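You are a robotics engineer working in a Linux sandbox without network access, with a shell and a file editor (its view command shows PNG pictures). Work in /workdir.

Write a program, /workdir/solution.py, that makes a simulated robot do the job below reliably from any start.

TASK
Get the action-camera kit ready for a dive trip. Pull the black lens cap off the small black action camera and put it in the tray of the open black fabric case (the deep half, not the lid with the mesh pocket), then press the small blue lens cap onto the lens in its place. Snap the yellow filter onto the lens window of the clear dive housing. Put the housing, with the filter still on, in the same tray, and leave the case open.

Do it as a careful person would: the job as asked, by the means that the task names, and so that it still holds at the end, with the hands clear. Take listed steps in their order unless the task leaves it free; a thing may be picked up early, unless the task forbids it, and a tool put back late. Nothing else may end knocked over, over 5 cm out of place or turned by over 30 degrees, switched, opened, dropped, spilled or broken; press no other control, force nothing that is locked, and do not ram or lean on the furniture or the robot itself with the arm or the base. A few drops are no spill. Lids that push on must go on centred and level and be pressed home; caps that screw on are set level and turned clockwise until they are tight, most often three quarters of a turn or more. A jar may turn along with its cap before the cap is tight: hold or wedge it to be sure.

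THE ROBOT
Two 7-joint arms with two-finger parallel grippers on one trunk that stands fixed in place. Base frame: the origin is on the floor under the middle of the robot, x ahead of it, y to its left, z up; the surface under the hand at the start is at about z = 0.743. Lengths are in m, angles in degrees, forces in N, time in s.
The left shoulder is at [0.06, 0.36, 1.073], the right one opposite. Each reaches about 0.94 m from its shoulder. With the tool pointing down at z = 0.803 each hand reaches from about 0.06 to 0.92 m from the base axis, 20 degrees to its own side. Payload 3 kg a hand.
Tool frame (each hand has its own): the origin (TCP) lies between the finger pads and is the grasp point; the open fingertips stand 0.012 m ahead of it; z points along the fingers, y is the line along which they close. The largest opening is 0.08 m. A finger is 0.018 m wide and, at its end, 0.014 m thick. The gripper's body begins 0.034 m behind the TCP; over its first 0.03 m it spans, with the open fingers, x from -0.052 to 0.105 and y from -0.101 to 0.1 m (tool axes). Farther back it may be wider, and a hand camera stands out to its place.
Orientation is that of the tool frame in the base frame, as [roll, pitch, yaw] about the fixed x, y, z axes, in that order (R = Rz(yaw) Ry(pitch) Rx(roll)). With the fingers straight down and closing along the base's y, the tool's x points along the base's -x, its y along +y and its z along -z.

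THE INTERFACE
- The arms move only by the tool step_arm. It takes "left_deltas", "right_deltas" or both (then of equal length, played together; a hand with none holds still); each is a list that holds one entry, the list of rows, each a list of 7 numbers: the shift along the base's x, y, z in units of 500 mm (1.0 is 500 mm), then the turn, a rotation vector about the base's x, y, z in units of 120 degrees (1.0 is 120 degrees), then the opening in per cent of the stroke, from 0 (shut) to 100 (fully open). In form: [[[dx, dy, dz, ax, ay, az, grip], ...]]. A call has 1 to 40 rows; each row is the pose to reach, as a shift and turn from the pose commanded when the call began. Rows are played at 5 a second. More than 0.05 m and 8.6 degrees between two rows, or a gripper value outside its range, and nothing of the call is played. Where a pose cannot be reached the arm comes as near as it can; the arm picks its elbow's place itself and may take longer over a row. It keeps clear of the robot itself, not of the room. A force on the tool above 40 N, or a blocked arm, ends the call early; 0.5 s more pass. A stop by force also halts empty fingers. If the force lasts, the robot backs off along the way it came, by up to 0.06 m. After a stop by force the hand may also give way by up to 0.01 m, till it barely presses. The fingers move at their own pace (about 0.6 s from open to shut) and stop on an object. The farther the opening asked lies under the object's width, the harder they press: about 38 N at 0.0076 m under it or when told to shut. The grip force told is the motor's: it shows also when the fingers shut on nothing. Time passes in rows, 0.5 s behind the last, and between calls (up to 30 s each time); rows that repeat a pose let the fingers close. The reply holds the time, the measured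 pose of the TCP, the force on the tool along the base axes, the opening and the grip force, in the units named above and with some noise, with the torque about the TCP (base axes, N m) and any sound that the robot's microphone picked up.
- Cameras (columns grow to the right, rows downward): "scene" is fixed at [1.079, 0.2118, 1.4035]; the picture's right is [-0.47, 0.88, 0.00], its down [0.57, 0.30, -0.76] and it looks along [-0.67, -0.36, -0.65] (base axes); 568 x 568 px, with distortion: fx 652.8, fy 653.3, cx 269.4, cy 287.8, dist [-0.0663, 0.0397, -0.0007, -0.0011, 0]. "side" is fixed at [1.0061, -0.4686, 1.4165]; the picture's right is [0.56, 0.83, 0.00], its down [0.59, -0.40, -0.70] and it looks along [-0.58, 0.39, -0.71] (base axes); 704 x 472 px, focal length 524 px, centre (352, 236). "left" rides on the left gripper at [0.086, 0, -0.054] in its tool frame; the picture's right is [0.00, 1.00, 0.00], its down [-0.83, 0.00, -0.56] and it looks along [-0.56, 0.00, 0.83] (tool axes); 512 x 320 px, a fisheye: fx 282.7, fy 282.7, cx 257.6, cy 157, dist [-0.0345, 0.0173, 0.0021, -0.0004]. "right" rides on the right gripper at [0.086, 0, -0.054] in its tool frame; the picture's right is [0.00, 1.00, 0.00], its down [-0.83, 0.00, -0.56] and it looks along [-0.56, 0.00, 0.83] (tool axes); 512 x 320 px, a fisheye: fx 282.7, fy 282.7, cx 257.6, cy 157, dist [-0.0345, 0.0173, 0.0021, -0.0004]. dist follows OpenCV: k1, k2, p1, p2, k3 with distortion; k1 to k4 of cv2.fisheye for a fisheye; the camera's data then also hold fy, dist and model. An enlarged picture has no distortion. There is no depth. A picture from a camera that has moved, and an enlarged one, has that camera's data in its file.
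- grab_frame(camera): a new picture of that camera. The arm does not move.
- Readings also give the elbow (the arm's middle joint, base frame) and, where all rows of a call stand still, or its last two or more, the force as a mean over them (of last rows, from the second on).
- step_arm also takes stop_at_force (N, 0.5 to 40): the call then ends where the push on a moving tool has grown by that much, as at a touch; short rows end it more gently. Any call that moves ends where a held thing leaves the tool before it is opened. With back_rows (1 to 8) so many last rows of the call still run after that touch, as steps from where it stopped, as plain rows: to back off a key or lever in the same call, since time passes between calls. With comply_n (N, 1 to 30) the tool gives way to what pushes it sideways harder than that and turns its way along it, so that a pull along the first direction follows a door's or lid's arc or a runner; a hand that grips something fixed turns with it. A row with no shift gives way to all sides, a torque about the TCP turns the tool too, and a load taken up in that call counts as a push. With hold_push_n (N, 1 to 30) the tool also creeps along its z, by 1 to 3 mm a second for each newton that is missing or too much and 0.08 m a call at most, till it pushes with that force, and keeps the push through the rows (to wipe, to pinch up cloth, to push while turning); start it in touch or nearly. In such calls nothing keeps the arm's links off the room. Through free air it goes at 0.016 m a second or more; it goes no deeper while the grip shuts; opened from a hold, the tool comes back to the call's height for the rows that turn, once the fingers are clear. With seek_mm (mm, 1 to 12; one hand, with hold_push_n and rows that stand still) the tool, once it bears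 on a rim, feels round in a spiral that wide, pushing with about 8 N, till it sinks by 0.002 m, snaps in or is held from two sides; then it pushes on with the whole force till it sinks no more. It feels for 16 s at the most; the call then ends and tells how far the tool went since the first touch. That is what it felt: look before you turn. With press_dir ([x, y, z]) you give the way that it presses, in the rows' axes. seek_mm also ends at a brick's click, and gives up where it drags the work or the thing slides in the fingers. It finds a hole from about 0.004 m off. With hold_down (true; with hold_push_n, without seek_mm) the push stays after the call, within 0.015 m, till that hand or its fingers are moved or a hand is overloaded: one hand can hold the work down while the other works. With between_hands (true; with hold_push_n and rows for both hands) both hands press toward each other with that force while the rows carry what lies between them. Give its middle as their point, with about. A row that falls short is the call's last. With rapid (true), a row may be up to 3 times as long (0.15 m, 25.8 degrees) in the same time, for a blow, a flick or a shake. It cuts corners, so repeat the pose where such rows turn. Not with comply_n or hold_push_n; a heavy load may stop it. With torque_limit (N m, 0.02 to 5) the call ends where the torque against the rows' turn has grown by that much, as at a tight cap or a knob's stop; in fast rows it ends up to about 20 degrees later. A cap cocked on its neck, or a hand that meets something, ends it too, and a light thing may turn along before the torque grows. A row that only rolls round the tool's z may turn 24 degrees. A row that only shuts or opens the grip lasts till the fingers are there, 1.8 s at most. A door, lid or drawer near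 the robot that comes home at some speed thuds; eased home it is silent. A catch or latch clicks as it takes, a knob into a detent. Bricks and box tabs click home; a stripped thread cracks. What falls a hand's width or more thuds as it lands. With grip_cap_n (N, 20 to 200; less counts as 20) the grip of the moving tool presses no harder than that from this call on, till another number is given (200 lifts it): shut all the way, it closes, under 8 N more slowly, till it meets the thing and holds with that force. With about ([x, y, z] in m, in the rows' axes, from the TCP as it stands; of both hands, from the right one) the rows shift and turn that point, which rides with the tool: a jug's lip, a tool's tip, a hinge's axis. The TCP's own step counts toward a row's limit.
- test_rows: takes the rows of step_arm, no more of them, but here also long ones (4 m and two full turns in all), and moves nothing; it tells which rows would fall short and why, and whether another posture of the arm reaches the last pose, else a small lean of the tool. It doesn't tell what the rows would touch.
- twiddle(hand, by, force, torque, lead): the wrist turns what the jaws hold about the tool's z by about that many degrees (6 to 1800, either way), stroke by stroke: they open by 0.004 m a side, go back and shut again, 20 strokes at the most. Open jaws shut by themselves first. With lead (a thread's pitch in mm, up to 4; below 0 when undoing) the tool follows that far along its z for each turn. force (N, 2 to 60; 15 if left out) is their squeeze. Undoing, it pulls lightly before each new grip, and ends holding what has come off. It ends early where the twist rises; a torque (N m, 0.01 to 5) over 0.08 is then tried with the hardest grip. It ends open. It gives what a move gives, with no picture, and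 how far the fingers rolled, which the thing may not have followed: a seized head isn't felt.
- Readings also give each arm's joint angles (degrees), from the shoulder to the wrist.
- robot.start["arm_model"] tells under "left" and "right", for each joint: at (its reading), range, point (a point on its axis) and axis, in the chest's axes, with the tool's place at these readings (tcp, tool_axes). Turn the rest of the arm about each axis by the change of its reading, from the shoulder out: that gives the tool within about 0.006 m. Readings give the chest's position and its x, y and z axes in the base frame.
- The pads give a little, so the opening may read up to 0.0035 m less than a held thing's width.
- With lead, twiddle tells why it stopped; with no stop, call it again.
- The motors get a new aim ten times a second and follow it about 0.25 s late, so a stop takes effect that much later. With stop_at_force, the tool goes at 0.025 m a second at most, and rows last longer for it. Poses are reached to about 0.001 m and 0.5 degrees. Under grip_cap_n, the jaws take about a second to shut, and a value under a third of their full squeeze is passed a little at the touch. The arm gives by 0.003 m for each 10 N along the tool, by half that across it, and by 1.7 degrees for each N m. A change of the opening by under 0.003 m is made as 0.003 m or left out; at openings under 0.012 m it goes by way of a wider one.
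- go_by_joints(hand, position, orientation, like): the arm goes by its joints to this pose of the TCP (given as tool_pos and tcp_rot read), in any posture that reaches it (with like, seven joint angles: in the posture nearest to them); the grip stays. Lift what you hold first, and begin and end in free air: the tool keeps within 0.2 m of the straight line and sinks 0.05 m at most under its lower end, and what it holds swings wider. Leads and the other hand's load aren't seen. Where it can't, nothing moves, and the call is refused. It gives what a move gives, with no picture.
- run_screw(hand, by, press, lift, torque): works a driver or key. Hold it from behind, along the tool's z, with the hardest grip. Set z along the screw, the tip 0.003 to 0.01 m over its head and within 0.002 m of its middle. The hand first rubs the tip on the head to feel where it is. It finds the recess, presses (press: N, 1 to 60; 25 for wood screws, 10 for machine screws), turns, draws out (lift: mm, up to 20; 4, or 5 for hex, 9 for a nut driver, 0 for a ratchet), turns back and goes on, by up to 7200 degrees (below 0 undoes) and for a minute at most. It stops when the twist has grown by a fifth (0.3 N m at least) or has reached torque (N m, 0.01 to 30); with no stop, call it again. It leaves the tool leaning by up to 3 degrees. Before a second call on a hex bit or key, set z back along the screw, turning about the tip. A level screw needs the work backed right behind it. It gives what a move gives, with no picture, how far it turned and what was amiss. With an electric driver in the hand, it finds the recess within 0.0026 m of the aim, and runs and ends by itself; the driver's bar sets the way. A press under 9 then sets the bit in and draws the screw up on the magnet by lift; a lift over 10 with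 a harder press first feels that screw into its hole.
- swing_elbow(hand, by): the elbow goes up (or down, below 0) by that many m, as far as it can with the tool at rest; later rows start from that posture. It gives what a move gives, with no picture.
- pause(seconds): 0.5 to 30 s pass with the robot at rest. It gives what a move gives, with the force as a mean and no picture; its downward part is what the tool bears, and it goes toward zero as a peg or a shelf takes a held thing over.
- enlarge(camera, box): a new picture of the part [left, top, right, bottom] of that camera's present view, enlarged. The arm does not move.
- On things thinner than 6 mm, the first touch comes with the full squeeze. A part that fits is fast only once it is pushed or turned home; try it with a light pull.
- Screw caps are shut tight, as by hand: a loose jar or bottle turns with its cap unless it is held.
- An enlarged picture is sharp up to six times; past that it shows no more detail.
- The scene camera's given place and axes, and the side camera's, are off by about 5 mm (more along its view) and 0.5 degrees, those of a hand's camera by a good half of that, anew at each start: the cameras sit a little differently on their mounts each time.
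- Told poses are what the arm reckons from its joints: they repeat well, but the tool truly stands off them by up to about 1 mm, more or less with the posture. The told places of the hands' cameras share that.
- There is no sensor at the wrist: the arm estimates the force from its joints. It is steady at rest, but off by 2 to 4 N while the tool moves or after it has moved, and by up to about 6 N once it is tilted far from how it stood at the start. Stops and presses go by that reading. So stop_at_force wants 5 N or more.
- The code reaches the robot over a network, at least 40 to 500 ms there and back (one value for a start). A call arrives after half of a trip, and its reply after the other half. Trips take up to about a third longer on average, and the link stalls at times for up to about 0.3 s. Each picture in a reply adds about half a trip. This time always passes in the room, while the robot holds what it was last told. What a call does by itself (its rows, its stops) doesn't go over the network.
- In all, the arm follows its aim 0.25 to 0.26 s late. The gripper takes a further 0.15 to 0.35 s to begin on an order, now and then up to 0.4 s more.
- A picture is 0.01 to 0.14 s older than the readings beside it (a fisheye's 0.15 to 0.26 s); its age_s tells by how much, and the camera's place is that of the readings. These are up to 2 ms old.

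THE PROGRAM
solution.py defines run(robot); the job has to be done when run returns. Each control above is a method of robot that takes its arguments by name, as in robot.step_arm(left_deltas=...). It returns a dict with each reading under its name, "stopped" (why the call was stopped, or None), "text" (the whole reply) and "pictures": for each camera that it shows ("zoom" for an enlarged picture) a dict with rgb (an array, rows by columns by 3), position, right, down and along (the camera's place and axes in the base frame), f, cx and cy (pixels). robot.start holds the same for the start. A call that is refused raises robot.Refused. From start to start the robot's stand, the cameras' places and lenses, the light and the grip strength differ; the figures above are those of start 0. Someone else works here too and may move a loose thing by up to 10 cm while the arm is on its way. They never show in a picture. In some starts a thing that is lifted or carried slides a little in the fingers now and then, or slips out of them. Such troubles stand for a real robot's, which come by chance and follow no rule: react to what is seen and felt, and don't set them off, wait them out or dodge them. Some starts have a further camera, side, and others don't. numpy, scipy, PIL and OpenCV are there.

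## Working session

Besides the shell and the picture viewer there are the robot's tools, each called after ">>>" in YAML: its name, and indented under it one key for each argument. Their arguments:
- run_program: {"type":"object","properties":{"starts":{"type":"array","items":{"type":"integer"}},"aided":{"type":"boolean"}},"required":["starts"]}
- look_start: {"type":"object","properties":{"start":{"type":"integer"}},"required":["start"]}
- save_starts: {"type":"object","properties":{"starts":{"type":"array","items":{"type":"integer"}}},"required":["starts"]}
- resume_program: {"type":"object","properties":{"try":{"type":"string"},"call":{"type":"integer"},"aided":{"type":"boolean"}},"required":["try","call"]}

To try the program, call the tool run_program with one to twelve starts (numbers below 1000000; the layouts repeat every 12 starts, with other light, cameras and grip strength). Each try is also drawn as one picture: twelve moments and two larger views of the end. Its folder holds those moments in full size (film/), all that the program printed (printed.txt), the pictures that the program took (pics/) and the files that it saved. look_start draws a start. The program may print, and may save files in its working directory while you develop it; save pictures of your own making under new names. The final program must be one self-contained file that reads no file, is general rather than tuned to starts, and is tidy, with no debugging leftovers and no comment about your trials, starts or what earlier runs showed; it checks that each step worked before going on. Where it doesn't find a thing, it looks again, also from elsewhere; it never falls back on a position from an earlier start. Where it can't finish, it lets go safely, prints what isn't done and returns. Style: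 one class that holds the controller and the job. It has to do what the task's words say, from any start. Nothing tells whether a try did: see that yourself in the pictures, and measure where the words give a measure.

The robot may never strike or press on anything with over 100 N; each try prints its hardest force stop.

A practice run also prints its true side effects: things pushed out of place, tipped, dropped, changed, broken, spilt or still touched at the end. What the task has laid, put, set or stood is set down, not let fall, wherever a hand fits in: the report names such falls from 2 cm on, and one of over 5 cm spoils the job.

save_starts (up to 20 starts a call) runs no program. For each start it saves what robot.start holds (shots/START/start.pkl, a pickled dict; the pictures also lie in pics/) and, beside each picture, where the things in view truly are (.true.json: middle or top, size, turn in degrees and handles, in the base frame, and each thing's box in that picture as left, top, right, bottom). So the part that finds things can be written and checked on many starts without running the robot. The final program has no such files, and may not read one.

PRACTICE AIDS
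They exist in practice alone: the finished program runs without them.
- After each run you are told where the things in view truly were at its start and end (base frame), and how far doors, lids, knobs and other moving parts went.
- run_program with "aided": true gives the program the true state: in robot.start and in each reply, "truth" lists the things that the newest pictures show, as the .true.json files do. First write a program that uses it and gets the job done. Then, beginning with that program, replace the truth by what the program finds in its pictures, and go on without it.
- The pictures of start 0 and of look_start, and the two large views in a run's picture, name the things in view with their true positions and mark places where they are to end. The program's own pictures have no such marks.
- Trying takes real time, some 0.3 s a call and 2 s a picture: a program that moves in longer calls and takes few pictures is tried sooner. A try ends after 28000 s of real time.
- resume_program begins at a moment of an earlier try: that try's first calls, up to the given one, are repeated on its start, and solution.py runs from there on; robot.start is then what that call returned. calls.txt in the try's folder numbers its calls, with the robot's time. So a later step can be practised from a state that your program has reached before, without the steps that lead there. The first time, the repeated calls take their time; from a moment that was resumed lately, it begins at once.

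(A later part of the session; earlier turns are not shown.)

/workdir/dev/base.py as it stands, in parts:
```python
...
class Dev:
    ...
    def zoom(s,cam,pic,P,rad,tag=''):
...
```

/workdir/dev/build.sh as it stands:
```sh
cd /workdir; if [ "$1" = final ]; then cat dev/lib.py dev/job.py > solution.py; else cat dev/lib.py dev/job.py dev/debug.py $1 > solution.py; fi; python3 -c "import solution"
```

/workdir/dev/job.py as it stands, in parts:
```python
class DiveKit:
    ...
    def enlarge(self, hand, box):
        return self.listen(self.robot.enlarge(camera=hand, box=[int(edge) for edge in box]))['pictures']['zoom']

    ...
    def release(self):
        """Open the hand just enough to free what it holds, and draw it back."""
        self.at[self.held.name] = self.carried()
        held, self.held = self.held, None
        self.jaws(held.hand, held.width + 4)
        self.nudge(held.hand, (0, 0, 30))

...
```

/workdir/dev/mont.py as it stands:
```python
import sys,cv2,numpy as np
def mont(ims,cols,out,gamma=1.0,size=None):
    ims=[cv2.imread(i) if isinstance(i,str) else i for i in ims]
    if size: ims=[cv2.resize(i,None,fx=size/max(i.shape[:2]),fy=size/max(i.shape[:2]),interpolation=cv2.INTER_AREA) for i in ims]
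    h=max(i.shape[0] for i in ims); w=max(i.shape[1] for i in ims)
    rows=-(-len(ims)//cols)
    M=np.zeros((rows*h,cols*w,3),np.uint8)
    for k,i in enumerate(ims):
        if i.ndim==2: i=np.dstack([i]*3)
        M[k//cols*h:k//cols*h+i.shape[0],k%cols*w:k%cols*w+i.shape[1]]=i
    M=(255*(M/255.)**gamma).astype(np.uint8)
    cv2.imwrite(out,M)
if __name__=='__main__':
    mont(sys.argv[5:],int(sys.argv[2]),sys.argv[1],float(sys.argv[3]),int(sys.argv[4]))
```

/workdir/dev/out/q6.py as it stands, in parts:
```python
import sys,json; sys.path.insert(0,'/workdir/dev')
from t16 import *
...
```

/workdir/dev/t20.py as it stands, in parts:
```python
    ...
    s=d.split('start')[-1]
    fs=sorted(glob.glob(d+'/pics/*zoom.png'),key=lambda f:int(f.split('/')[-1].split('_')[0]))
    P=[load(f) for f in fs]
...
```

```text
truly, at the end (base frame, m): action camera middle [0.622, -0.263, 0.75], turned -97.0 degrees; clear dive housing middle [0.758, -0.162, 0.76], turned -84.0 degrees; black storage case tray top [0.754, -0.186, 0.738], turned -84.0 degrees; thumb screw middle [0.699, -0.433, 0.739], turned -65.0 degrees; parcel scale tare button middle [0.748, 0.466, 0.752], slid to -0.0 (shut 0.0, open 0.002); battery door slide lock middle [0.627, -0.297, 0.758], slid to -0.0 (shut 0.0, open 0.005); camera battery door middle [0.617, -0.297, 0.746], turned to 0.2 degrees (shut 0.0, open 90.0); camera power button middle [0.629, -0.285, 0.76], slid to -0.0 (shut 0.0, open 0.001); camera battery middle [0.752, -0.561, 0.738], turned -120.0 degrees; camera record button middle [0.596, -0.277, 0.745], slid to -0.0 (shut 0.0, open 0.001); mount thumb screw middle [0.654, -0.29, 0.749], turned to 0.0 degrees (shut 0.0, open 180.0); blue lens cap middle [0.615, -0.247, 0.764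], turned -97.0 degrees; camera battery middle [0.786, -0.499, 0.738], turned -81.0 degrees; tilting camera mount middle [0.654, -0.267, 0.749], turned -97.0 degrees; mount buckle middle [0.669, -0.27, 0.75], turned to 0.1 degrees (shut 0.0, open 50.0); fitted adhesive base middle [0.675, -0.269, 0.751], turned -100.0 degrees
truly, parts that move: housing thumb screw turns from 0 (shut) to 180 (open) degrees: 0 at the start, 0 to 0 on the way, 0 at the end; housing buckle turns from 0 (shut) to -50 (open) degrees: 0 at the start, 0 to 0 on the way, 0 at the end; housing latch turns from 0 (shut) to 80 (open) degrees: -0 at the start, -0 to -0 on the way, -0 at the end; battery door slide lock slides from 0 (shut) to 5 (open) mm: 0 at the start, 0 to 0 on the way, -0 at the end; camera power button slides from 0 (shut) to 1 (open) mm: -0 at the start, -0 to -0 on the way, -0 at the end; camera battery door turns from 0 (shut) to 90 (open) degrees: 0.2 at the start, 0.2 to 0.2 on the way, 0.2 at the end; camera record button slides from 0 (shut) to 1 (open) mm: -0 at the start, -0 to -0 on the way, -0 at the end; housing record button slides from 0 (shut) to 3 (open) mm: -0 at the start, -0 to -0 on the way, -0 at the end

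start 512347: the program ran to its end; ended at 408 s after 236 calls; force stops 0; side effects: none; picture: runs/035_start512347/film.png
truly, at the start (base frame, m): action camera middle [0.623, -0.159, 0.749], turned -91.0 degrees; clear dive housing middle [0.583, 0.038, 0.755], turned -88.0 degrees; black storage case tray top [0.747, -0.069, 0.737], turned -77.0 degrees; yellow dive filter middle [0.575, 0.179, 0.737], turned -88.0 degrees; housing latch middle [0.589, 0.081, 0.745], turned to -0.0 degrees (shut 0.0, open 80.0); housing thumb screw middle [0.552, 0.051, 0.748], turned to 0.0 degrees (shut 0.0, open 180.0); housing record button middle [0.622, 0.057, 0.748], slid to -0.0 (shut 0.0, open 0.003); blue storage case zip middle [0.724, 0.322, 0.759], slid to 0.104 (shut 0.104, open 0.0); housing buckle middle [0.543, 0.026, 0.748], turned to 0.0 degrees (shut 0.0, open -50.0); housing back door middle [0.591, 0.039, 0.734], turned to -0.0 degrees (shut 0.0, open 150.0); blue storage case lid middle [0.791, 0.372, 0.792], turned to -0.0 degrees (shut 0.0, open 180.0); grey lens cloth middle [0.776, 0.095, 0.733], its own corners [[0.724, 0.162, 0.733], [0.723, 0.028, 0.736], [0.829, 0.028, 0.734], [0.83, 0.162, 0.733]], 100% lying open; clear cloth sleeve middle [0.777, 0.1, 0.733]; black storage case zip middle [0.674, -0.032, 0.759], slid to 0.0 (shut 0.104, open 0.0); black lens cap middle [0.614, -0.143, 0.763], turned -91.0 degrees; camera power button middle [0.632, -0.18, 0.76], slid to -0.0 (shut 0.0, open 0.001)
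truly, at the end (base frame, m): action camera middle [0.626, -0.162, 0.749], turned -90.0 degrees; clear dive housing middle [0.747, -0.045, 0.76], turned -77.0 degrees; black storage case tray top [0.748, -0.069, 0.737], turned -77.0 degrees; parcel scale tare button middle [0.662, 0.577, 0.751], slid to -0.0 (shut 0.0, open 0.002); blue storage case zip middle [0.724, 0.322, 0.759], slid to 0.104 (shut 0.104, open 0.0); blue storage case lid middle [0.791, 0.372, 0.792], turned to -0.0 degrees (shut 0.0, open 180.0); parcel scale middle [0.746, 0.636, 0.741], turned -88.0 degrees; thumb screw middle [0.723, -0.321, 0.739], turned -58.0 degrees; camera battery middle [0.792, -0.442, 0.738], turned -113.0 degrees; magenta dive filter middle [0.796, -0.563, 0.737], turned -80.0 degrees; blue storage case middle [0.79, 0.372, 0.75], turned -92.0 degrees; camera battery middle [0.818, -0.375, 0.738], turned -74.0 degrees; camera battery door middle [0.626, -0.197, 0.746], turned to 0.2 degrees (shut 0.0, open 90.0); camera power button middle [0.636, -0.183, 0.76], slid to -0.0 (shut 0.0, open 0.001); camera record button middle [0.602, -0.179, 0.745], slid to -0.0 (shut 0.0, open 0.001); mount thumb screw middle [0.661, -0.186, 0.749], turned to 0.0 degrees (shut 0.0, open 180.0)
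truly, parts that move: housing latch turns from 0 (shut) to 80 (open) degrees: -0 at the start, -0 to -0 on the way, -0 at the end; housing thumb screw turns from 0 (shut) to 180 (open) degrees: 0 at the start, 0 to 0 on the way, 0 at the end; housing record button slides from 0 (shut) to 3 (open) mm: -0 at the start, -0 to -0 on the way, -0 at the end; blue storage case zip slides from 104 (shut) to 0 (open) mm: 104 at the start, 104 to 104 on the way, 104 at the end; housing buckle turns from 0 (shut) to -50 (open) degrees: 0 at the start, 0 to 0 on the way, 0 at the end; housing back door turns from 0 (shut) to 150 (open) degrees: -0 at the start, -0 to 0.1 on the way, -0 at the end; blue storage case lid turns from 0 (shut) to 180 (open) degrees: -0 at the start, -0 to -0 on the way, -0 at the end; black storage case zip slides from 104 (shut) to 0 (open) mm: 0 at the start, 0 to 0 on the way, 0 at the end

start 678908: the program ran to its end; ended at 453 s after 263 calls; force stops 0; side effects: none; picture: runs/035_start678908/film.png
truly, at the start (base frame, m): action camera middle [0.668, -0.078, 0.758], turned -87.0 degrees; clear dive housing middle [0.616, 0.116, 0.763], turned -84.0 degrees; black storage case tray top [0.787, 0.019, 0.746], turned -74.0 degrees; camera power button middle [0.679, -0.099, 0.769], slid to -0.0 (shut 0.0, open 0.001); camera battery door middle [0.669, -0.113, 0.755], turned to 0.2 degrees (shut 0.0, open 90.0); camera record button middle [0.645, -0.097, 0.753], slid to -0.0 (shut 0.0, open 0.001); black lens cap middle [0.659, -0.063, 0.772], turned -87.0 degrees; mount thumb screw middle [0.704, -0.1, 0.757], turned to 0.0 degrees (shut 0.0, open 180.0); tilting camera mount middle [0.7, -0.077, 0.757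], turned -87.0 degrees; mount buckle middle [0.716, -0.077, 0.758], turned to 0.0 degrees (shut 0.0, open 50.0); thumb screw middle [0.778, -0.234, 0.748], turned -54.0 degrees; yellow dive filter middle [0.6, 0.256, 0.746], turned -84.0 degrees; fitted adhesive base middle [0.722, -0.075, 0.759], turned -90.0 degrees; housing latch middle [0.619, 0.159, 0.754], turned to -0.0 degrees (shut 0.0, open 80.0); housing thumb screw middle [0.585, 0.127, 0.757], turned to 0.0 degrees (shut 0.0, open 180.0); housing record button middle [0.654, 0.137, 0.757], slid to -0.0 (shut 0.0, open 0.003)
truly, at the end (base frame, m): action camera middle [0.672, -0.082, 0.758], turned -86.0 degrees; clear dive housing middle [0.785, 0.045, 0.769], turned -74.0 degrees; black storage case tray top [0.787, 0.019, 0.746], turned -74.0 degrees; parcel scale tare button middle [0.662, 0.659, 0.76], slid to -0.0 (shut 0.0, open 0.002); blue storage case lid middle [0.803, 0.462, 0.8], turned to -0.0 degrees (shut 0.0, open 180.0); blue storage case middle [0.802, 0.462, 0.759], turned -88.0 degrees; parcel scale middle [0.742, 0.722, 0.75], turned -84.0 degrees; magenta dive filter middle [0.866, -0.471, 0.746], turned -76.0 degrees; camera battery middle [0.854, -0.35, 0.746], turned -109.0 degrees; thumb screw middle [0.778, -0.234, 0.748], turned -54.0 degrees
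truly, parts that move: camera power button slides from 0 (shut) to 1 (open) mm: -0 at the start, -0 to -0 on the way, -0 at the end; camera battery door turns from 0 (shut) to 90 (open) degrees: 0.2 at the start, 0.2 to 0.2 on the way, 0.2 at the end; camera record button slides from 0 (shut) to 1 (open) mm: -0 at the start, -0 to -0 on the way, -0 at the end; mount thumb screw turns from 0 (shut) to 180 (open) degrees: 0 at the start, 0 to 0 on the way, 0 at the end; mount buckle turns from 0 (shut) to 50 (open) degrees: 0 at the start, 0 to 0.1 on the way, 0.1 at the end; housing latch turns from 0 (shut) to 80 (open) degrees: -0 at the start, -0 to -0 on the way, -0 at the end; housing thumb screw turns from 0 (shut) to 180 (open) degrees: 0 at the start, 0 to 0 on the way, 0 at the end; housing record button slides from 0 (shut) to 3 (open) mm: -0 at the start, -0 to -0 on the way, -0 at the end

start 777777: the program ran to its end; ended at 466 s after 285 calls; force stops 0; side effects: none; picture: runs/035_start777777/film.png
truly, at the start (base frame, m): action camera middle [0.616, -0.245, 0.764], turned -97.0 degrees; clear dive housing middle [0.6, -0.044, 0.769], turned -94.0 degrees; black storage case tray top [0.75, -0.17, 0.752], turned -84.0 degrees; black lens cap middle [0.609, -0.228, 0.778], turned -97.0 degrees; camera power button middle [0.623, -0.267, 0.774], slid to -0.0 (shut 0.0, open 0.001); camera record button middle [0.59, -0.258, 0.759], slid to -0.0 (shut 0.0, open 0.001); camera battery door middle [0.611, -0.279, 0.761], turned to 0.2 degrees (shut 0.0, open 90.0); yellow dive filter middle [0.609, 0.096, 0.752], turned -94.0 degrees; mount thumb screw middle [0.648, -0.272, 0.763], turned to 0.0 degrees (shut 0.0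, open 180.0); tilting camera mount middle [0.648, -0.249, 0.763], turned -97.0 degrees; mount buckle middle [0.663, -0.252, 0.764], turned to 0.0 degrees (shut 0.0, open 50.0); fitted adhesive base middle [0.67, -0.251, 0.765], turned -100.0 degrees; housing thumb screw middle [0.571, -0.027, 0.763], turned to 0.0 degrees (shut 0.0, open 180.0); housing latch middle [0.611, -0.002, 0.76], turned to -0.0 degrees (shut 0.0, open 80.0); housing buckle middle [0.558, -0.051, 0.763], turned to 0.0 degrees (shut 0.0, open -50.0); housing record button middle [0.641, -0.03, 0.763], slid to -0.0 (shut 0.0, open 0.003)
truly, at the end (base frame, m): action camera middle [0.619, -0.247, 0.764], turned -97.0 degrees; clear dive housing middle [0.751, -0.145, 0.775], turned -85.0 degrees; black storage case tray top [0.75, -0.17, 0.752], turned -84.0 degrees; thumb screw middle [0.696, -0.418, 0.754], turned -64.0 degrees; parcel scale tare button middle [0.743, 0.482, 0.766], slid to -0.0 (shut 0.0, open 0.002); camera battery middle [0.75, -0.545, 0.752], turned -119.0 degrees; camera battery door middle [0.615, -0.281, 0.761], turned to 0.2 degrees (shut 0.0, open 90.0); camera power button middle [0.626, -0.269, 0.774], slid to -0.0 (shut 0.0, open 0.001); camera record button middle [0.593, -0.261, 0.759], slid to -0.0 (shut 0.0, open 0.001); mount thumb screw middle [0.651, -0.274, 0.763], turned to 0.0 degrees (shut 0.0, open 180.0); camera battery middle [0.784, -0.483, 0.752], turned -80.0 degrees; blue lens cap middle [0.612, -0.23, 0.778], turned -97.0 degrees; magenta dive filter middle [0.74, -0.666, 0.752], turned -86.0 degrees; tilting camera mount middle [0.651, -0.251, 0.763], turned -97.0 degrees; mount buckle middle [0.666, -0.254, 0.764], turned to 0.1 degrees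 (shut 0.0, open 50.0); fitted adhesive base middle [0.673, -0.253, 0.765], turned -100.0 degrees
truly, parts that move: camera power button slides from 0 (shut) to 1 (open) mm: -0 at the start, -0 to -0 on the way, -0 at the end; camera record button slides from 0 (shut) to 1 (open) mm: -0 at the start, -0 to -0 on the way, -0 at the end; camera battery door turns from 0 (shut) to 90 (open) degrees: 0.2 at the start, 0.2 to 0.2 on the way, 0.2 at the end; mount thumb screw turns from 0 (shut) to 180 (open) degrees: 0 at the start, 0 to 0 on the way, 0 at the end; mount buckle turns from 0 (shut) to 50 (open) degrees: 0 at the start, 0 to 0.1 on the way, 0.1 at the end; housing thumb screw turns from 0 (shut) to 180 (open) degrees: 0 at the start, 0 to 0 on the way, 0 at the end; housing latch turns from 0 (shut) to 80 (open) degrees: -0 at the start, -0 to -0 on the way, -0 at the end; housing buckle turns from 0 (shut) to -50 (open) degrees: 0 at the start, 0 to 0 on the way, 0 at the end

start 854326: the program ran to its end; ended at 494 s after 264 calls; force stops 0; side effects: spare cap is still touched; picture: runs/035_start854326/film.png
truly, at the start (base frame, m): action camera middle [0.639, -0.112, 0.747], turned -86.0 degrees; clear dive housing middle [0.584, 0.081, 0.753], turned -83.0 degrees; black storage case tray top [0.756, -0.013, 0.735], turned -73.0 degrees; yellow dive filter middle [0.565, 0.22, 0.735], turned -83.0 degrees; blue storage case zip middle [0.702, 0.375, 0.756], slid to 0.104 (shut 0.104, open 0.0); housing latch middle [0.587, 0.124, 0.743], turned to -0.0 degrees (shut 0.0, open 80.0); blue storage case lid middle [0.765, 0.43, 0.789], turned to -0.0 degrees (shut 0.0, open 180.0); housing record button middle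 [0.621, 0.103, 0.746], slid to -0.0 (shut 0.0, open 0.003); housing thumb screw middle [0.552, 0.092, 0.746], turned to 0.0 degrees (shut 0.0, open 180.0); housing back door middle [0.592, 0.082, 0.732], turned to -0.0 degrees (shut 0.0, open 150.0); housing buckle middle [0.545, 0.066, 0.746], turned to 0.0 degrees (shut 0.0, open -50.0); blue storage case middle [0.764, 0.43, 0.748], turned -87.0 degrees; clear cloth sleeve middle [0.772, 0.158, 0.731]; grey lens cloth middle [0.772, 0.153, 0.731], its own corners [[0.714, 0.216, 0.731], [0.724, 0.082, 0.734], [0.83, 0.09, 0.732], [0.82, 0.224, 0.731]], 100% lying open; camera power button middle [0.65, -0.133, 0.758], slid to -0.0 (shut 0.0, open 0.001); black lens cap middle [0.63, -0.098, 0.761], turned -86.0 degrees
truly, at the end (base frame, m): action camera middle [0.653, -0.121, 0.747], turned -84.0 degrees; clear dive housing middle [0.584, 0.081, 0.753], turned -83.0 degrees; black storage case tray top [0.756, -0.013, 0.735], turned -73.0 degrees; blue lens cap middle [0.541, -0.497, 0.953], turned -86.0 degrees; parcel scale tare button middle [0.621, 0.625, 0.749], slid to -0.0 (shut 0.0, open 0.002); blue storage case zip middle [0.702, 0.375, 0.756], slid to 0.104 (shut 0.104, open 0.0); blue storage case lid middle [0.765, 0.43, 0.789], turned to -0.0 degrees (shut 0.0, open 180.0); blue storage case middle [0.764, 0.43, 0.748], turned -87.0 degrees; parcel scale middle [0.699, 0.69, 0.739], turned -83.0 degrees; yellow dive filter middle [0.565, 0.22, 0.735], turned -83.0 degrees; magenta dive filter middle [0.844, -0.501, 0.735], turned -75.0 degrees; camera battery middle [0.83, -0.381, 0.736], turned -108.0 degrees; thumb screw middle [0.752, -0.266, 0.737], turned -53.0 degrees; camera battery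 door middle [0.656, -0.156, 0.744], turned to 0.2 degrees (shut 0.0, open 90.0); camera battery middle [0.851, -0.313, 0.736], turned -69.0 degrees; camera record button middle [0.631, -0.141, 0.743], slid to -0.0 (shut 0.0, open 0.001)
truly, parts that move: blue storage case zip slides from 104 (shut) to 0 (open) mm: 104 at the start, 104 to 104 on the way, 104 at the end; housing latch turns from 0 (shut) to 80 (open) degrees: -0 at the start, -0 to -0 on the way, -0 at the end; blue storage case lid turns from 0 (shut) to 180 (open) degrees: -0 at the start, -0 to -0 on the way, -0 at the end; housing record button slides from 0 (shut) to 3 (open) mm: -0 at the start, -0 to -0 on the way, -0 at the end; housing thumb screw turns from 0 (shut) to 180 (open) degrees: 0 at the start, 0 to 0 on the way, 0 at the end; housing back door turns from 0 (shut) to 150 (open) degrees: -0 at the start, -0 to -0 on the way, -0 at the end; housing buckle turns from 0 (shut) to -50 (open) degrees: 0 at the start, 0 to 0 on the way, 0 at the end; camera power button slides from 0 (shut) to 1 (open) mm: -0 at the start, -0 to -0 on the way, -0 at the end
Not done: press the blue cap onto the lens; leave the camera in its place; snap the filter onto the housing; put the housing in the tray (the blue cap is not to be seen).

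start 999983: the program ran to its end; ended at 527 s after 299 calls; force stops 0; side effects: none; picture: runs/035_start999983/film.png
truly, at the start (base frame, m): action camera middle [0.698, -0.086, 0.756], turned -87.0 degrees; clear dive housing middle [0.646, 0.108, 0.761], turned -84.0 degrees; black storage case tray top [0.817, 0.011, 0.744], turned -74.0 degrees; camera power button middle [0.709, -0.107, 0.766], slid to -0.0 (shut 0.0, open 0.001); black lens cap middle [0.689, -0.071, 0.769], turned -87.0 degrees; camera battery door middle [0.7, -0.121, 0.752], turned to 0.2 degrees (shut 0.0, open 90.0); mount thumb screw middle [0.735, -0.107, 0.755], turned to 0.0 degrees (shut 0.0, open 180.0); tilting camera mount middle [0.731, -0.085, 0.755], turned -87.0 degrees; housing thumb screw middle [0.614, 0.119, 0.754], turned to 0.0 degrees (shut 0.0, open 180.0); yellow dive filter middle [0.629, 0.247, 0.743], turned -84.0 degrees; mount buckle middle [0.746, -0.085, 0.756], turned to 0.0 degrees (shut 0.0, open 50.0); housing buckle middle [0.606, 0.093, 0.754], turned to 0.0 degrees (shut 0.0, open -50.0); fitted adhesive base middle [0.752, -0.083, 0.756], turned -90.0 degrees; blue lens cap middle [0.575, 0.0, 0.742], turned -84.0 degrees; housing latch middle [0.649, 0.151, 0.752], turned to -0.0 degrees (shut 0.0, open 80.0); thumb screw middle [0.809, -0.242, 0.745], turned -54.0 degrees
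truly, at the end (base frame, m): action camera middle [0.703, -0.088, 0.756], turned -86.0 degrees; clear dive housing middle [0.817, 0.039, 0.766], turned -75.0 degrees; black storage case tray top [0.817, 0.011, 0.744], turned -74.0 degrees; parcel scale tare button middle [0.69, 0.651, 0.757], slid to -0.0 (shut 0.0, open 0.002); blue storage case lid middle [0.831, 0.454, 0.798], turned to -0.0 degrees (shut 0.0, open 180.0); blue storage case middle [0.831, 0.454, 0.756], turned -88.0 degrees; parcel scale middle [0.77, 0.715, 0.747], turned -84.0 degrees; magenta dive filter middle [0.898, -0.478, 0.743], turned -76.0 degrees; camera battery middle [0.885, -0.357, 0.744], turned -109.0 degrees; thumb screw middle [0.809, -0.242, 0.745], turned -54.0 degrees
truly, parts that move: camera power button slides from 0 (shut) to 1 (open) mm: -0 at the start, -0 to -0 on the way, -0 at the end; camera battery door turns from 0 (shut) to 90 (open) degrees: 0.2 at the start, 0.2 to 0.2 on the way, 0.2 at the end; mount thumb screw turns from 0 (shut) to 180 (open) degrees: 0 at the start, 0 to 0 on the way, 0 at the end; housing thumb screw turns from 0 (shut) to 180 (open) degrees: 0 at the start, 0 to 0 on the way, 0 at the end; mount buckle turns from 0 (shut) to 50 (open) degrees: 0 at the start, 0 to 0.1 on the way, 0.1 at the end; housing buckle turns from 0 (shut) to -50 (open) degrees: 0 at the start, 0 to 0 on the way, 0 at the end; housing latch turns from 0 (shut) to 80 (open) degrees: -0 at the start, -0 to -0 on the way, -0 at the end; blue storage case zip slides from 104 (shut) to 0 (open) mm: 104 at the start, 104 to 104 on the way, 104 at the end
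```

```bash
cd /workdir && for d in runs/035_*; do echo "${d##*start}: $(ls $d/pics/*zoom.png | wc -l) pics; pauses: $(grep pause $d/calls.txt | awk '{printf "%s ",$1}')"; done; grep enlarge runs/035_start854326/calls.txt | awk '{printf "%s ",$1}'; cat > dev/pc.py <<'E'
# python3 dev/pc.py RUN size start:from-to ...
import sys,glob,cv2,numpy as np; sys.path.insert(0,'/workdir/dev')
from mont import mont
ims=[]
for a in sys.argv[3:]:
    s,r=a.split(':'); lo,hi=map(int,r.split('-'))
    d=f'/workdir/runs/{sys.argv[1]}_start{s}'
    fs=sorted(glob.glob(d+'/pics/*zoom.png'),key=lambda f:int(f.split('/')[-1].split('_')[0]))
    calls=[int(l.split()[0]) for l in open(d+'/calls.txt') if 'enlarge' in l][-len(fs):]
    for c,f in zip(calls,fs):
        if lo<=c<=hi:
            a=(255*(cv2.imread(f)/255.)**.6).astype(np.uint8)
            cv2.putText(a,f'{s[:3]}:{c}',(5,60),0,2.2,(0,255,255),4); ims.append(a)
mont(ims,10,'/workdir/dev/out/c.png',1,int(sys.argv[2]))
E
python3 dev/pc.py 035 180 854326:100-165
```

```text
123459: 62 pics; pauses: 
17293: 68 pics; pauses: 
250012: 62 pics; pauses: 
333341: 62 pics; pauses: 
480006: 83 pics; pauses: 86 87 
4812: 62 pics; pauses: 
512347: 62 pics; pauses: 
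60338: 62 pics; pauses: 
678908: 62 pics; pauses: 
777777: 62 pics; pauses: 
854326: 79 pics; pauses: 
999983: 70 pics; pauses: 
3 5 6 9 11 12 15 17 19 22 24 26 29 31 38 64 66 68 70 73 76 88 90 92 94 96 98 100 102 105 107 111 113 120 122 130 132 144 153 155 157 159 161 163 165 168 170 173 175 179 182 185 187 189 191 195 198 201 203 207 210 213 216 219 221 223 225 229 232 235 237 241 244 247 250 253 255 259 262 
```

View /workdir/dev/out/c.png

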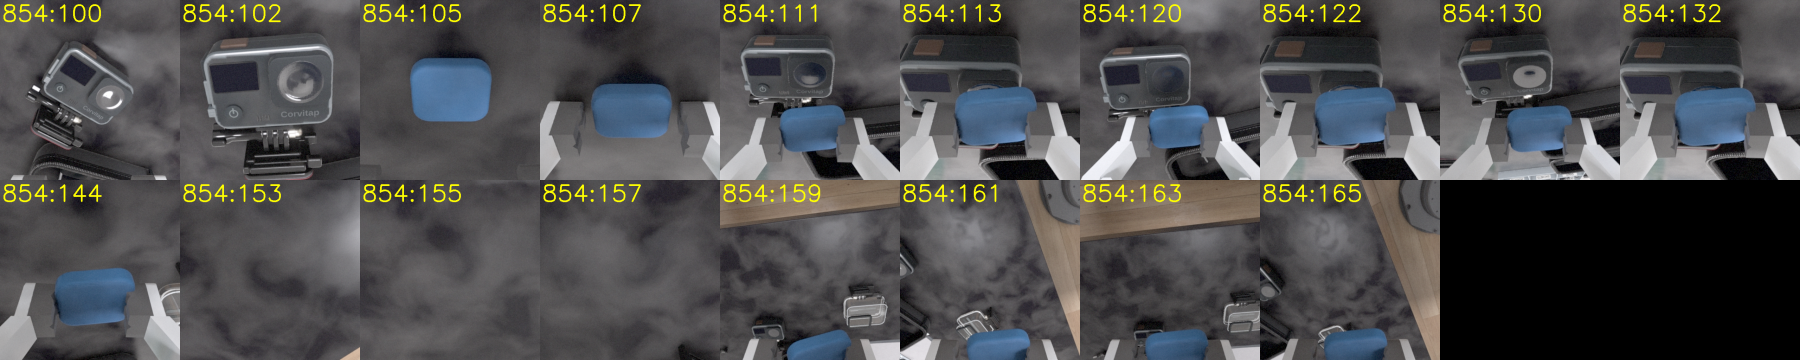

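```bash
cd /workdir && cp solution.py dev/out/final_v5.py && cp dev/lib.py dev/out/lib_v5.py && cp dev/job.py dev/out/job_v5.py
python3 - <<'E'
import sys,glob,cv2,numpy as np; sys.path.insert(0,'/workdir/dev')
from mont import mont
ims=[]
for d,cs in (('/workdir/runs/035_start854326',[107,111,113,144,161]),('/workdir/runs/035_start512347',[None])):
    fs=sorted(glob.glob(d+'/pics/*zoom.png'),key=lambda f:int(f.split('/')[-1].split('_')[0]))
    calls=[int(l.split()[0]) for l in open(d+'/calls.txt') if 'enlarge' in l]
    for c in cs:
        ims.append((255*(cv2.imread(fs[calls.index(c) if c else 32])/255.)**.6).astype(np.uint8))
mont(ims,3,'/workdir/dev/out/c.png',1,480)
E
sh dev/build.sh
```

```text
(no output)
```

View /workdir/dev/out/c.png

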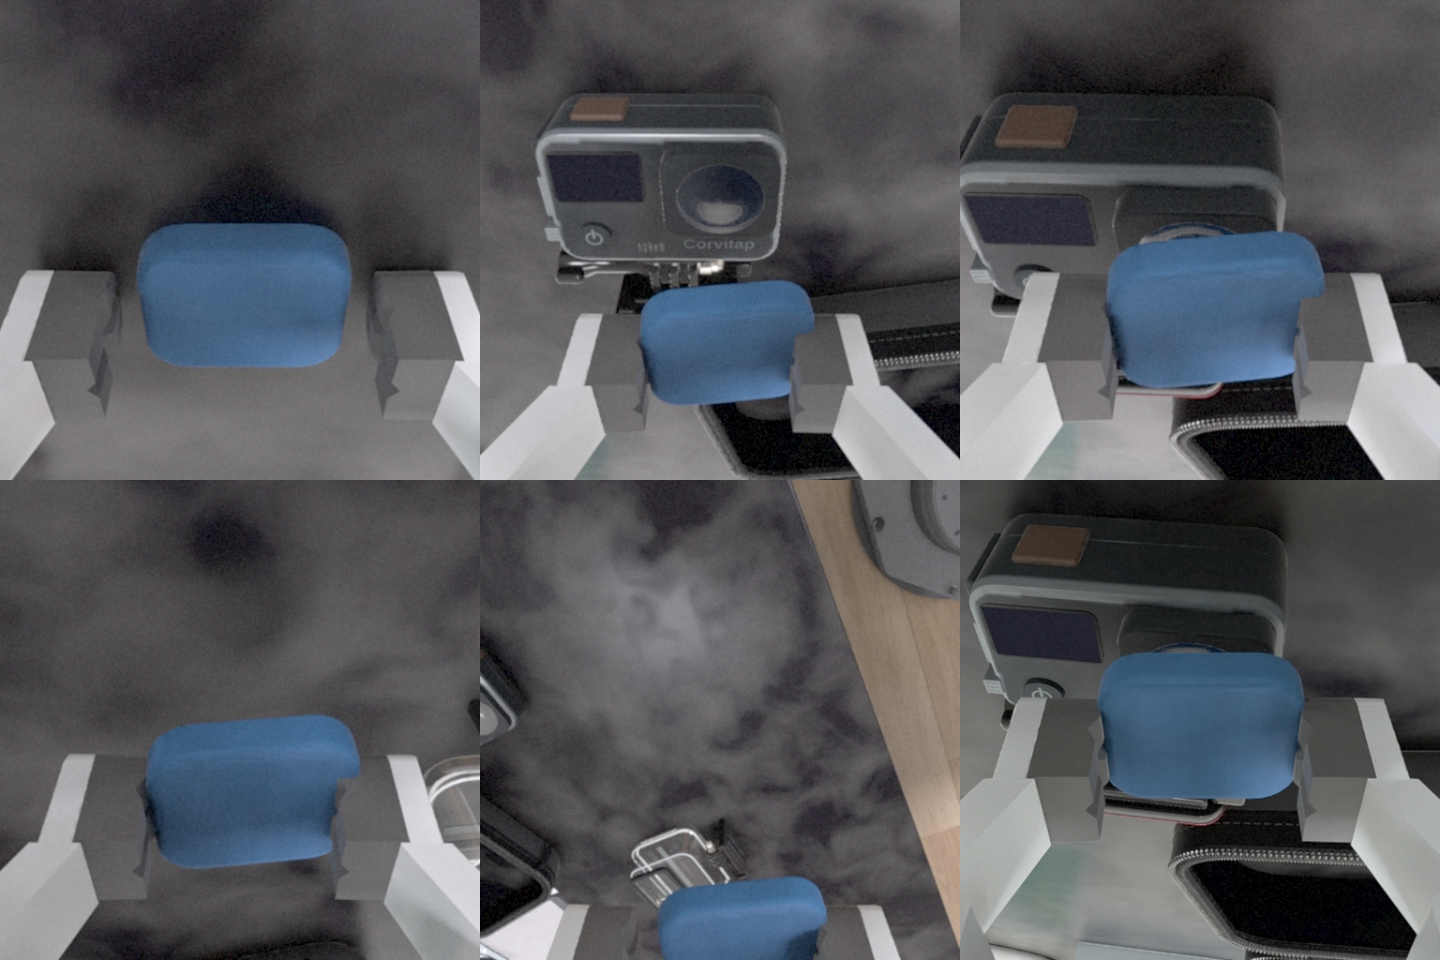

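>>> run_program:
  starts: [854326]

```text
start 854326: the program ran to its end; ended at 398 s after 228 calls; force stops 0; side effects: none; picture: runs/036_start854326/film.png
truly, at the start (base frame, m): action camera middle [0.639, -0.112, 0.747], turned -86.0 degrees; clear dive housing middle [0.584, 0.081, 0.753], turned -83.0 degrees; black storage case tray top [0.756, -0.013, 0.735], turned -73.0 degrees; yellow dive filter middle [0.565, 0.22, 0.735], turned -83.0 degrees; blue storage case zip middle [0.702, 0.375, 0.756], slid to 0.104 (shut 0.104, open 0.0); housing latch middle [0.587, 0.124, 0.743], turned to -0.0 degrees (shut 0.0, open 80.0); blue storage case lid middle [0.765, 0.43, 0.789], turned to -0.0 degrees (shut 0.0, open 180.0); housing record button middle [0.621, 0.103, 0.746], slid to -0.0 (shut 0.0, open 0.003); housing thumb screw middle [0.552, 0.092, 0.746], turned to 0.0 degrees (shut 0.0, open 180.0); housing back door middle [0.592, 0.082, 0.732], turned to -0.0 degrees (shut 0.0, open 150.0); housing buckle middle [0.545, 0.066, 0.746], turned to 0.0 degrees (shut 0.0, open -50.0); blue storage case middle [0.764, 0.43, 0.748], turned -87.0 degrees; clear cloth sleeve middle [0.772, 0.158, 0.731]; grey lens cloth middle [0.772, 0.153, 0.731], its own corners [[0.714, 0.216, 0.731], [0.724, 0.082, 0.734], [0.83, 0.09, 0.732], [0.82, 0.224, 0.731]], 100% lying open; camera power button middle [0.65, -0.133, 0.758], slid to -0.0 (shut 0.0, open 0.001); black lens cap middle [0.63, -0.098, 0.761], turned -86.0 degrees
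truly, at the end (base frame, m): action camera middle [0.643, -0.115, 0.747], turned -86.0 degrees; clear dive housing middle [0.752, 0.012, 0.758], turned -73.0 degrees; black storage case tray top [0.756, -0.013, 0.735], turned -73.0 degrees; parcel scale tare button middle [0.621, 0.625, 0.749], slid to -0.0 (shut 0.0, open 0.002); blue storage case zip middle [0.702, 0.375, 0.756], slid to 0.104 (shut 0.104, open 0.0); blue storage case lid middle [0.765, 0.43, 0.789], turned to -0.0 degrees (shut 0.0, open 180.0); blue storage case middle [0.764, 0.43, 0.748], turned -87.0 degrees; parcel scale middle [0.699, 0.69, 0.739], turned -83.0 degrees; magenta dive filter middle [0.844, -0.501, 0.735], turned -75.0 degrees; camera battery middle [0.83, -0.381, 0.736], turned -108.0 degrees; thumb screw middle [0.752, -0.266, 0.737], turned -53.0 degrees; camera battery door middle [0.645, -0.149, 0.744], turned to 0.2 degrees (shut 0.0, open 90.0); camera battery middle [0.851, -0.313, 0.736], turned -69.0 degrees; camera power button middle [0.654, -0.135, 0.758], slid to -0.0 (shut 0.0, open 0.001); camera record button middle [0.62, -0.134, 0.743], slid to -0.0 (shut 0.0, open 0.001); mount thumb screw middle [0.68, -0.135, 0.747], turned to 0.0 degrees (shut 0.0, open 180.0)
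truly, parts that move: blue storage case zip slides from 104 (shut) to 0 (open) mm: 104 at the start, 104 to 104 on the way, 104 at the end; housing latch turns from 0 (shut) to 80 (open) degrees: -0 at the start, -0 to -0 on the way, -0 at the end; blue storage case lid turns from 0 (shut) to 180 (open) degrees: -0 at the start, -0 to -0 on the way, -0 at the end; housing record button slides from 0 (shut) to 3 (open) mm: -0 at the start, -0 to -0 on the way, -0 at the end; housing thumb screw turns from 0 (shut) to 180 (open) degrees: 0 at the start, 0 to 0 on the way, 0 at the end; housing back door turns from 0 (shut) to 150 (open) degrees: -0 at the start, -0 to 0.1 on the way, -0 at the end; housing buckle turns from 0 (shut) to -50 (open) degrees: 0 at the start, 0 to 0 on the way, 0 at the end; camera power button slides from 0 (shut) to 1 (open) mm: -0 at the start, -0 to -0 on the way, -0 at the end
```

```bash
cd /workdir; sed -n '105,113p;144,153p' runs/035_start854326/calls.txt | tr '\n' ';'; cat > dev/x1.py <<'E'


def run(robot):
    R = robot.start
    print({k: R[k] for k in R if k.startswith('right_') and 'joint' not in k}, R['stopped'], list(R['pictures']))
    robot.enlarge(camera='right', box=[130, 150, 380, 320])
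E
sh dev/build.sh dev/x1.py
```

```text
105 199.1 s enlarge;106 202.2 s step_arm;107 202.3 s enlarge;108 204.4 s step_arm;109 205.7 s step_arm;110 207.7 s step_arm;111 207.8 s enlarge;112 210.2 s step_arm;113 210.3 s enlarge;144 254.9 s enlarge;145 256.1 s step_arm;146 259.1 s step_arm;147 260.6 s step_arm;148 261.9 s step_arm;149 263.4 s step_arm;150 265.1 s step_arm;151 266.3 s step_arm;152 271.0 s step_arm;153 271.1 s enlarge;
```

>>> resume_program:
  try: "035_start854326"
  call: 108

```text
start 854326: the program ran to its end; ended at 205 s after 1 calls; force stops 0; side effects: spare cap is still touched; picture: runs/037_start854326/film.png
truly, at the start (base frame, m): action camera middle [0.639, -0.112, 0.747], turned -86.0 degrees; clear dive housing middle [0.584, 0.081, 0.753], turned -83.0 degrees; black storage case tray top [0.756, -0.013, 0.735], turned -73.0 degrees; yellow dive filter middle [0.565, 0.22, 0.735], turned -83.0 degrees; blue storage case zip middle [0.702, 0.375, 0.756], slid to 0.104 (shut 0.104, open 0.0); housing latch middle [0.587, 0.124, 0.743], turned to -0.0 degrees (shut 0.0, open 80.0); blue storage case lid middle [0.765, 0.43, 0.789], turned to -0.0 degrees (shut 0.0, open 180.0); housing record button middle [0.621, 0.103, 0.746], slid to -0.0 (shut 0.0, open 0.003); housing thumb screw middle [0.552, 0.092, 0.746], turned to 0.0 degrees (shut 0.0, open 180.0); housing back door middle [0.592, 0.082, 0.732], turned to -0.0 degrees (shut 0.0, open 150.0); housing buckle middle [0.545, 0.066, 0.746], turned to 0.0 degrees (shut 0.0, open -50.0); blue storage case middle [0.764, 0.43, 0.748], turned -87.0 degrees; clear cloth sleeve middle [0.772, 0.158, 0.731]; grey lens cloth middle [0.772, 0.153, 0.731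], its own corners [[0.714, 0.216, 0.731], [0.724, 0.082, 0.734], [0.83, 0.09, 0.732], [0.82, 0.224, 0.731]], 100% lying open; camera power button middle [0.65, -0.133, 0.758], slid to -0.0 (shut 0.0, open 0.001); black lens cap middle [0.63, -0.098, 0.761], turned -86.0 degrees
truly, at the end (base frame, m): action camera middle [0.639, -0.113, 0.747], turned -86.0 degrees; clear dive housing middle [0.584, 0.081, 0.753], turned -83.0 degrees; black storage case tray top [0.756, -0.013, 0.735], turned -73.0 degrees; blue lens cap middle [0.514, -0.026, 0.737], turned -81.0 degrees; housing buckle middle [0.545, 0.066, 0.746], turned to 0.0 degrees (shut 0.0, open -50.0); housing thumb screw middle [0.552, 0.092, 0.746], turned to 0.0 degrees (shut 0.0, open 180.0); housing back door middle [0.592, 0.082, 0.732], turned to -0.0 degrees (shut 0.0, open 150.0); camera record button middle [0.616, -0.132, 0.743], slid to -0.0 (shut 0.0, open 0.001); housing latch middle [0.587, 0.124, 0.743], turned to -0.0 degrees (shut 0.0, open 80.0); housing record button middle [0.621, 0.103, 0.746], slid to -0.0 (shut 0.0, open 0.003); camera power button middle [0.65, -0.133, 0.758], slid to -0.0 (shut 0.0, open 0.001); black storage case zip middle [0.681, 0.018, 0.757], slid to 0.0 (shut 0.104, open 0.0); camera battery door middle [0.641, -0.147, 0.744], turned to 0.2 degrees (shut 0.0, open 90.0); tilting camera mount middle [0.671, -0.11, 0.746], turned -86.0 degrees; mount buckle middle [0.686, -0.111, 0.748], turned to 0.1 degrees (shut 0.0, open 50.0); mount thumb screw middle [0.676, -0.133, 0.747], turned to 0.0 degrees (shut 0.0, open 180.0)
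truly, parts that move: blue storage case zip slides from 104 (shut) to 0 (open) mm: 104 at the start, 104 to 104 on the way, 104 at the end; housing latch turns from 0 (shut) to 80 (open) degrees: -0 at the start, -0 to -0 on the way, -0 at the end; blue storage case lid turns from 0 (shut) to 180 (open) degrees: -0 at the start, -0 to -0 on the way, -0 at the end; housing record button slides from 0 (shut) to 3 (open) mm: -0 at the start, -0 to -0 on the way, -0 at the end; housing thumb screw turns from 0 (shut) to 180 (open) degrees: 0 at the start, 0 to 0 on the way, 0 at the end; housing back door turns from 0 (shut) to 150 (open) degrees: -0 at the start, -0 to -0 on the way, -0 at the end; housing buckle turns from 0 (shut) to -50 (open) degrees: 0 at the start, 0 to 0 on the way, 0 at the end; camera power button slides from 0 (shut) to 1 (open) mm: -0 at the start, -0 to -0 on the way, -0 at the end
{'right_tool_pos': [0.5145, -0.0278, 0.744], 'right_tcp_rot': [179.9, 0.5, -173.1], 'right_force': [0.7, 0.7, 3.1], 'right_mean force': [0.71, 0.5, 3.28], 'right_wrist_torque': [-0.06, 0.0, 0.02], 'right_grip_width': 0.0301, 'right_finger_force': 10.6, 'right_elbow': [0.3132, -0.2813, 1.264]} None []
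```

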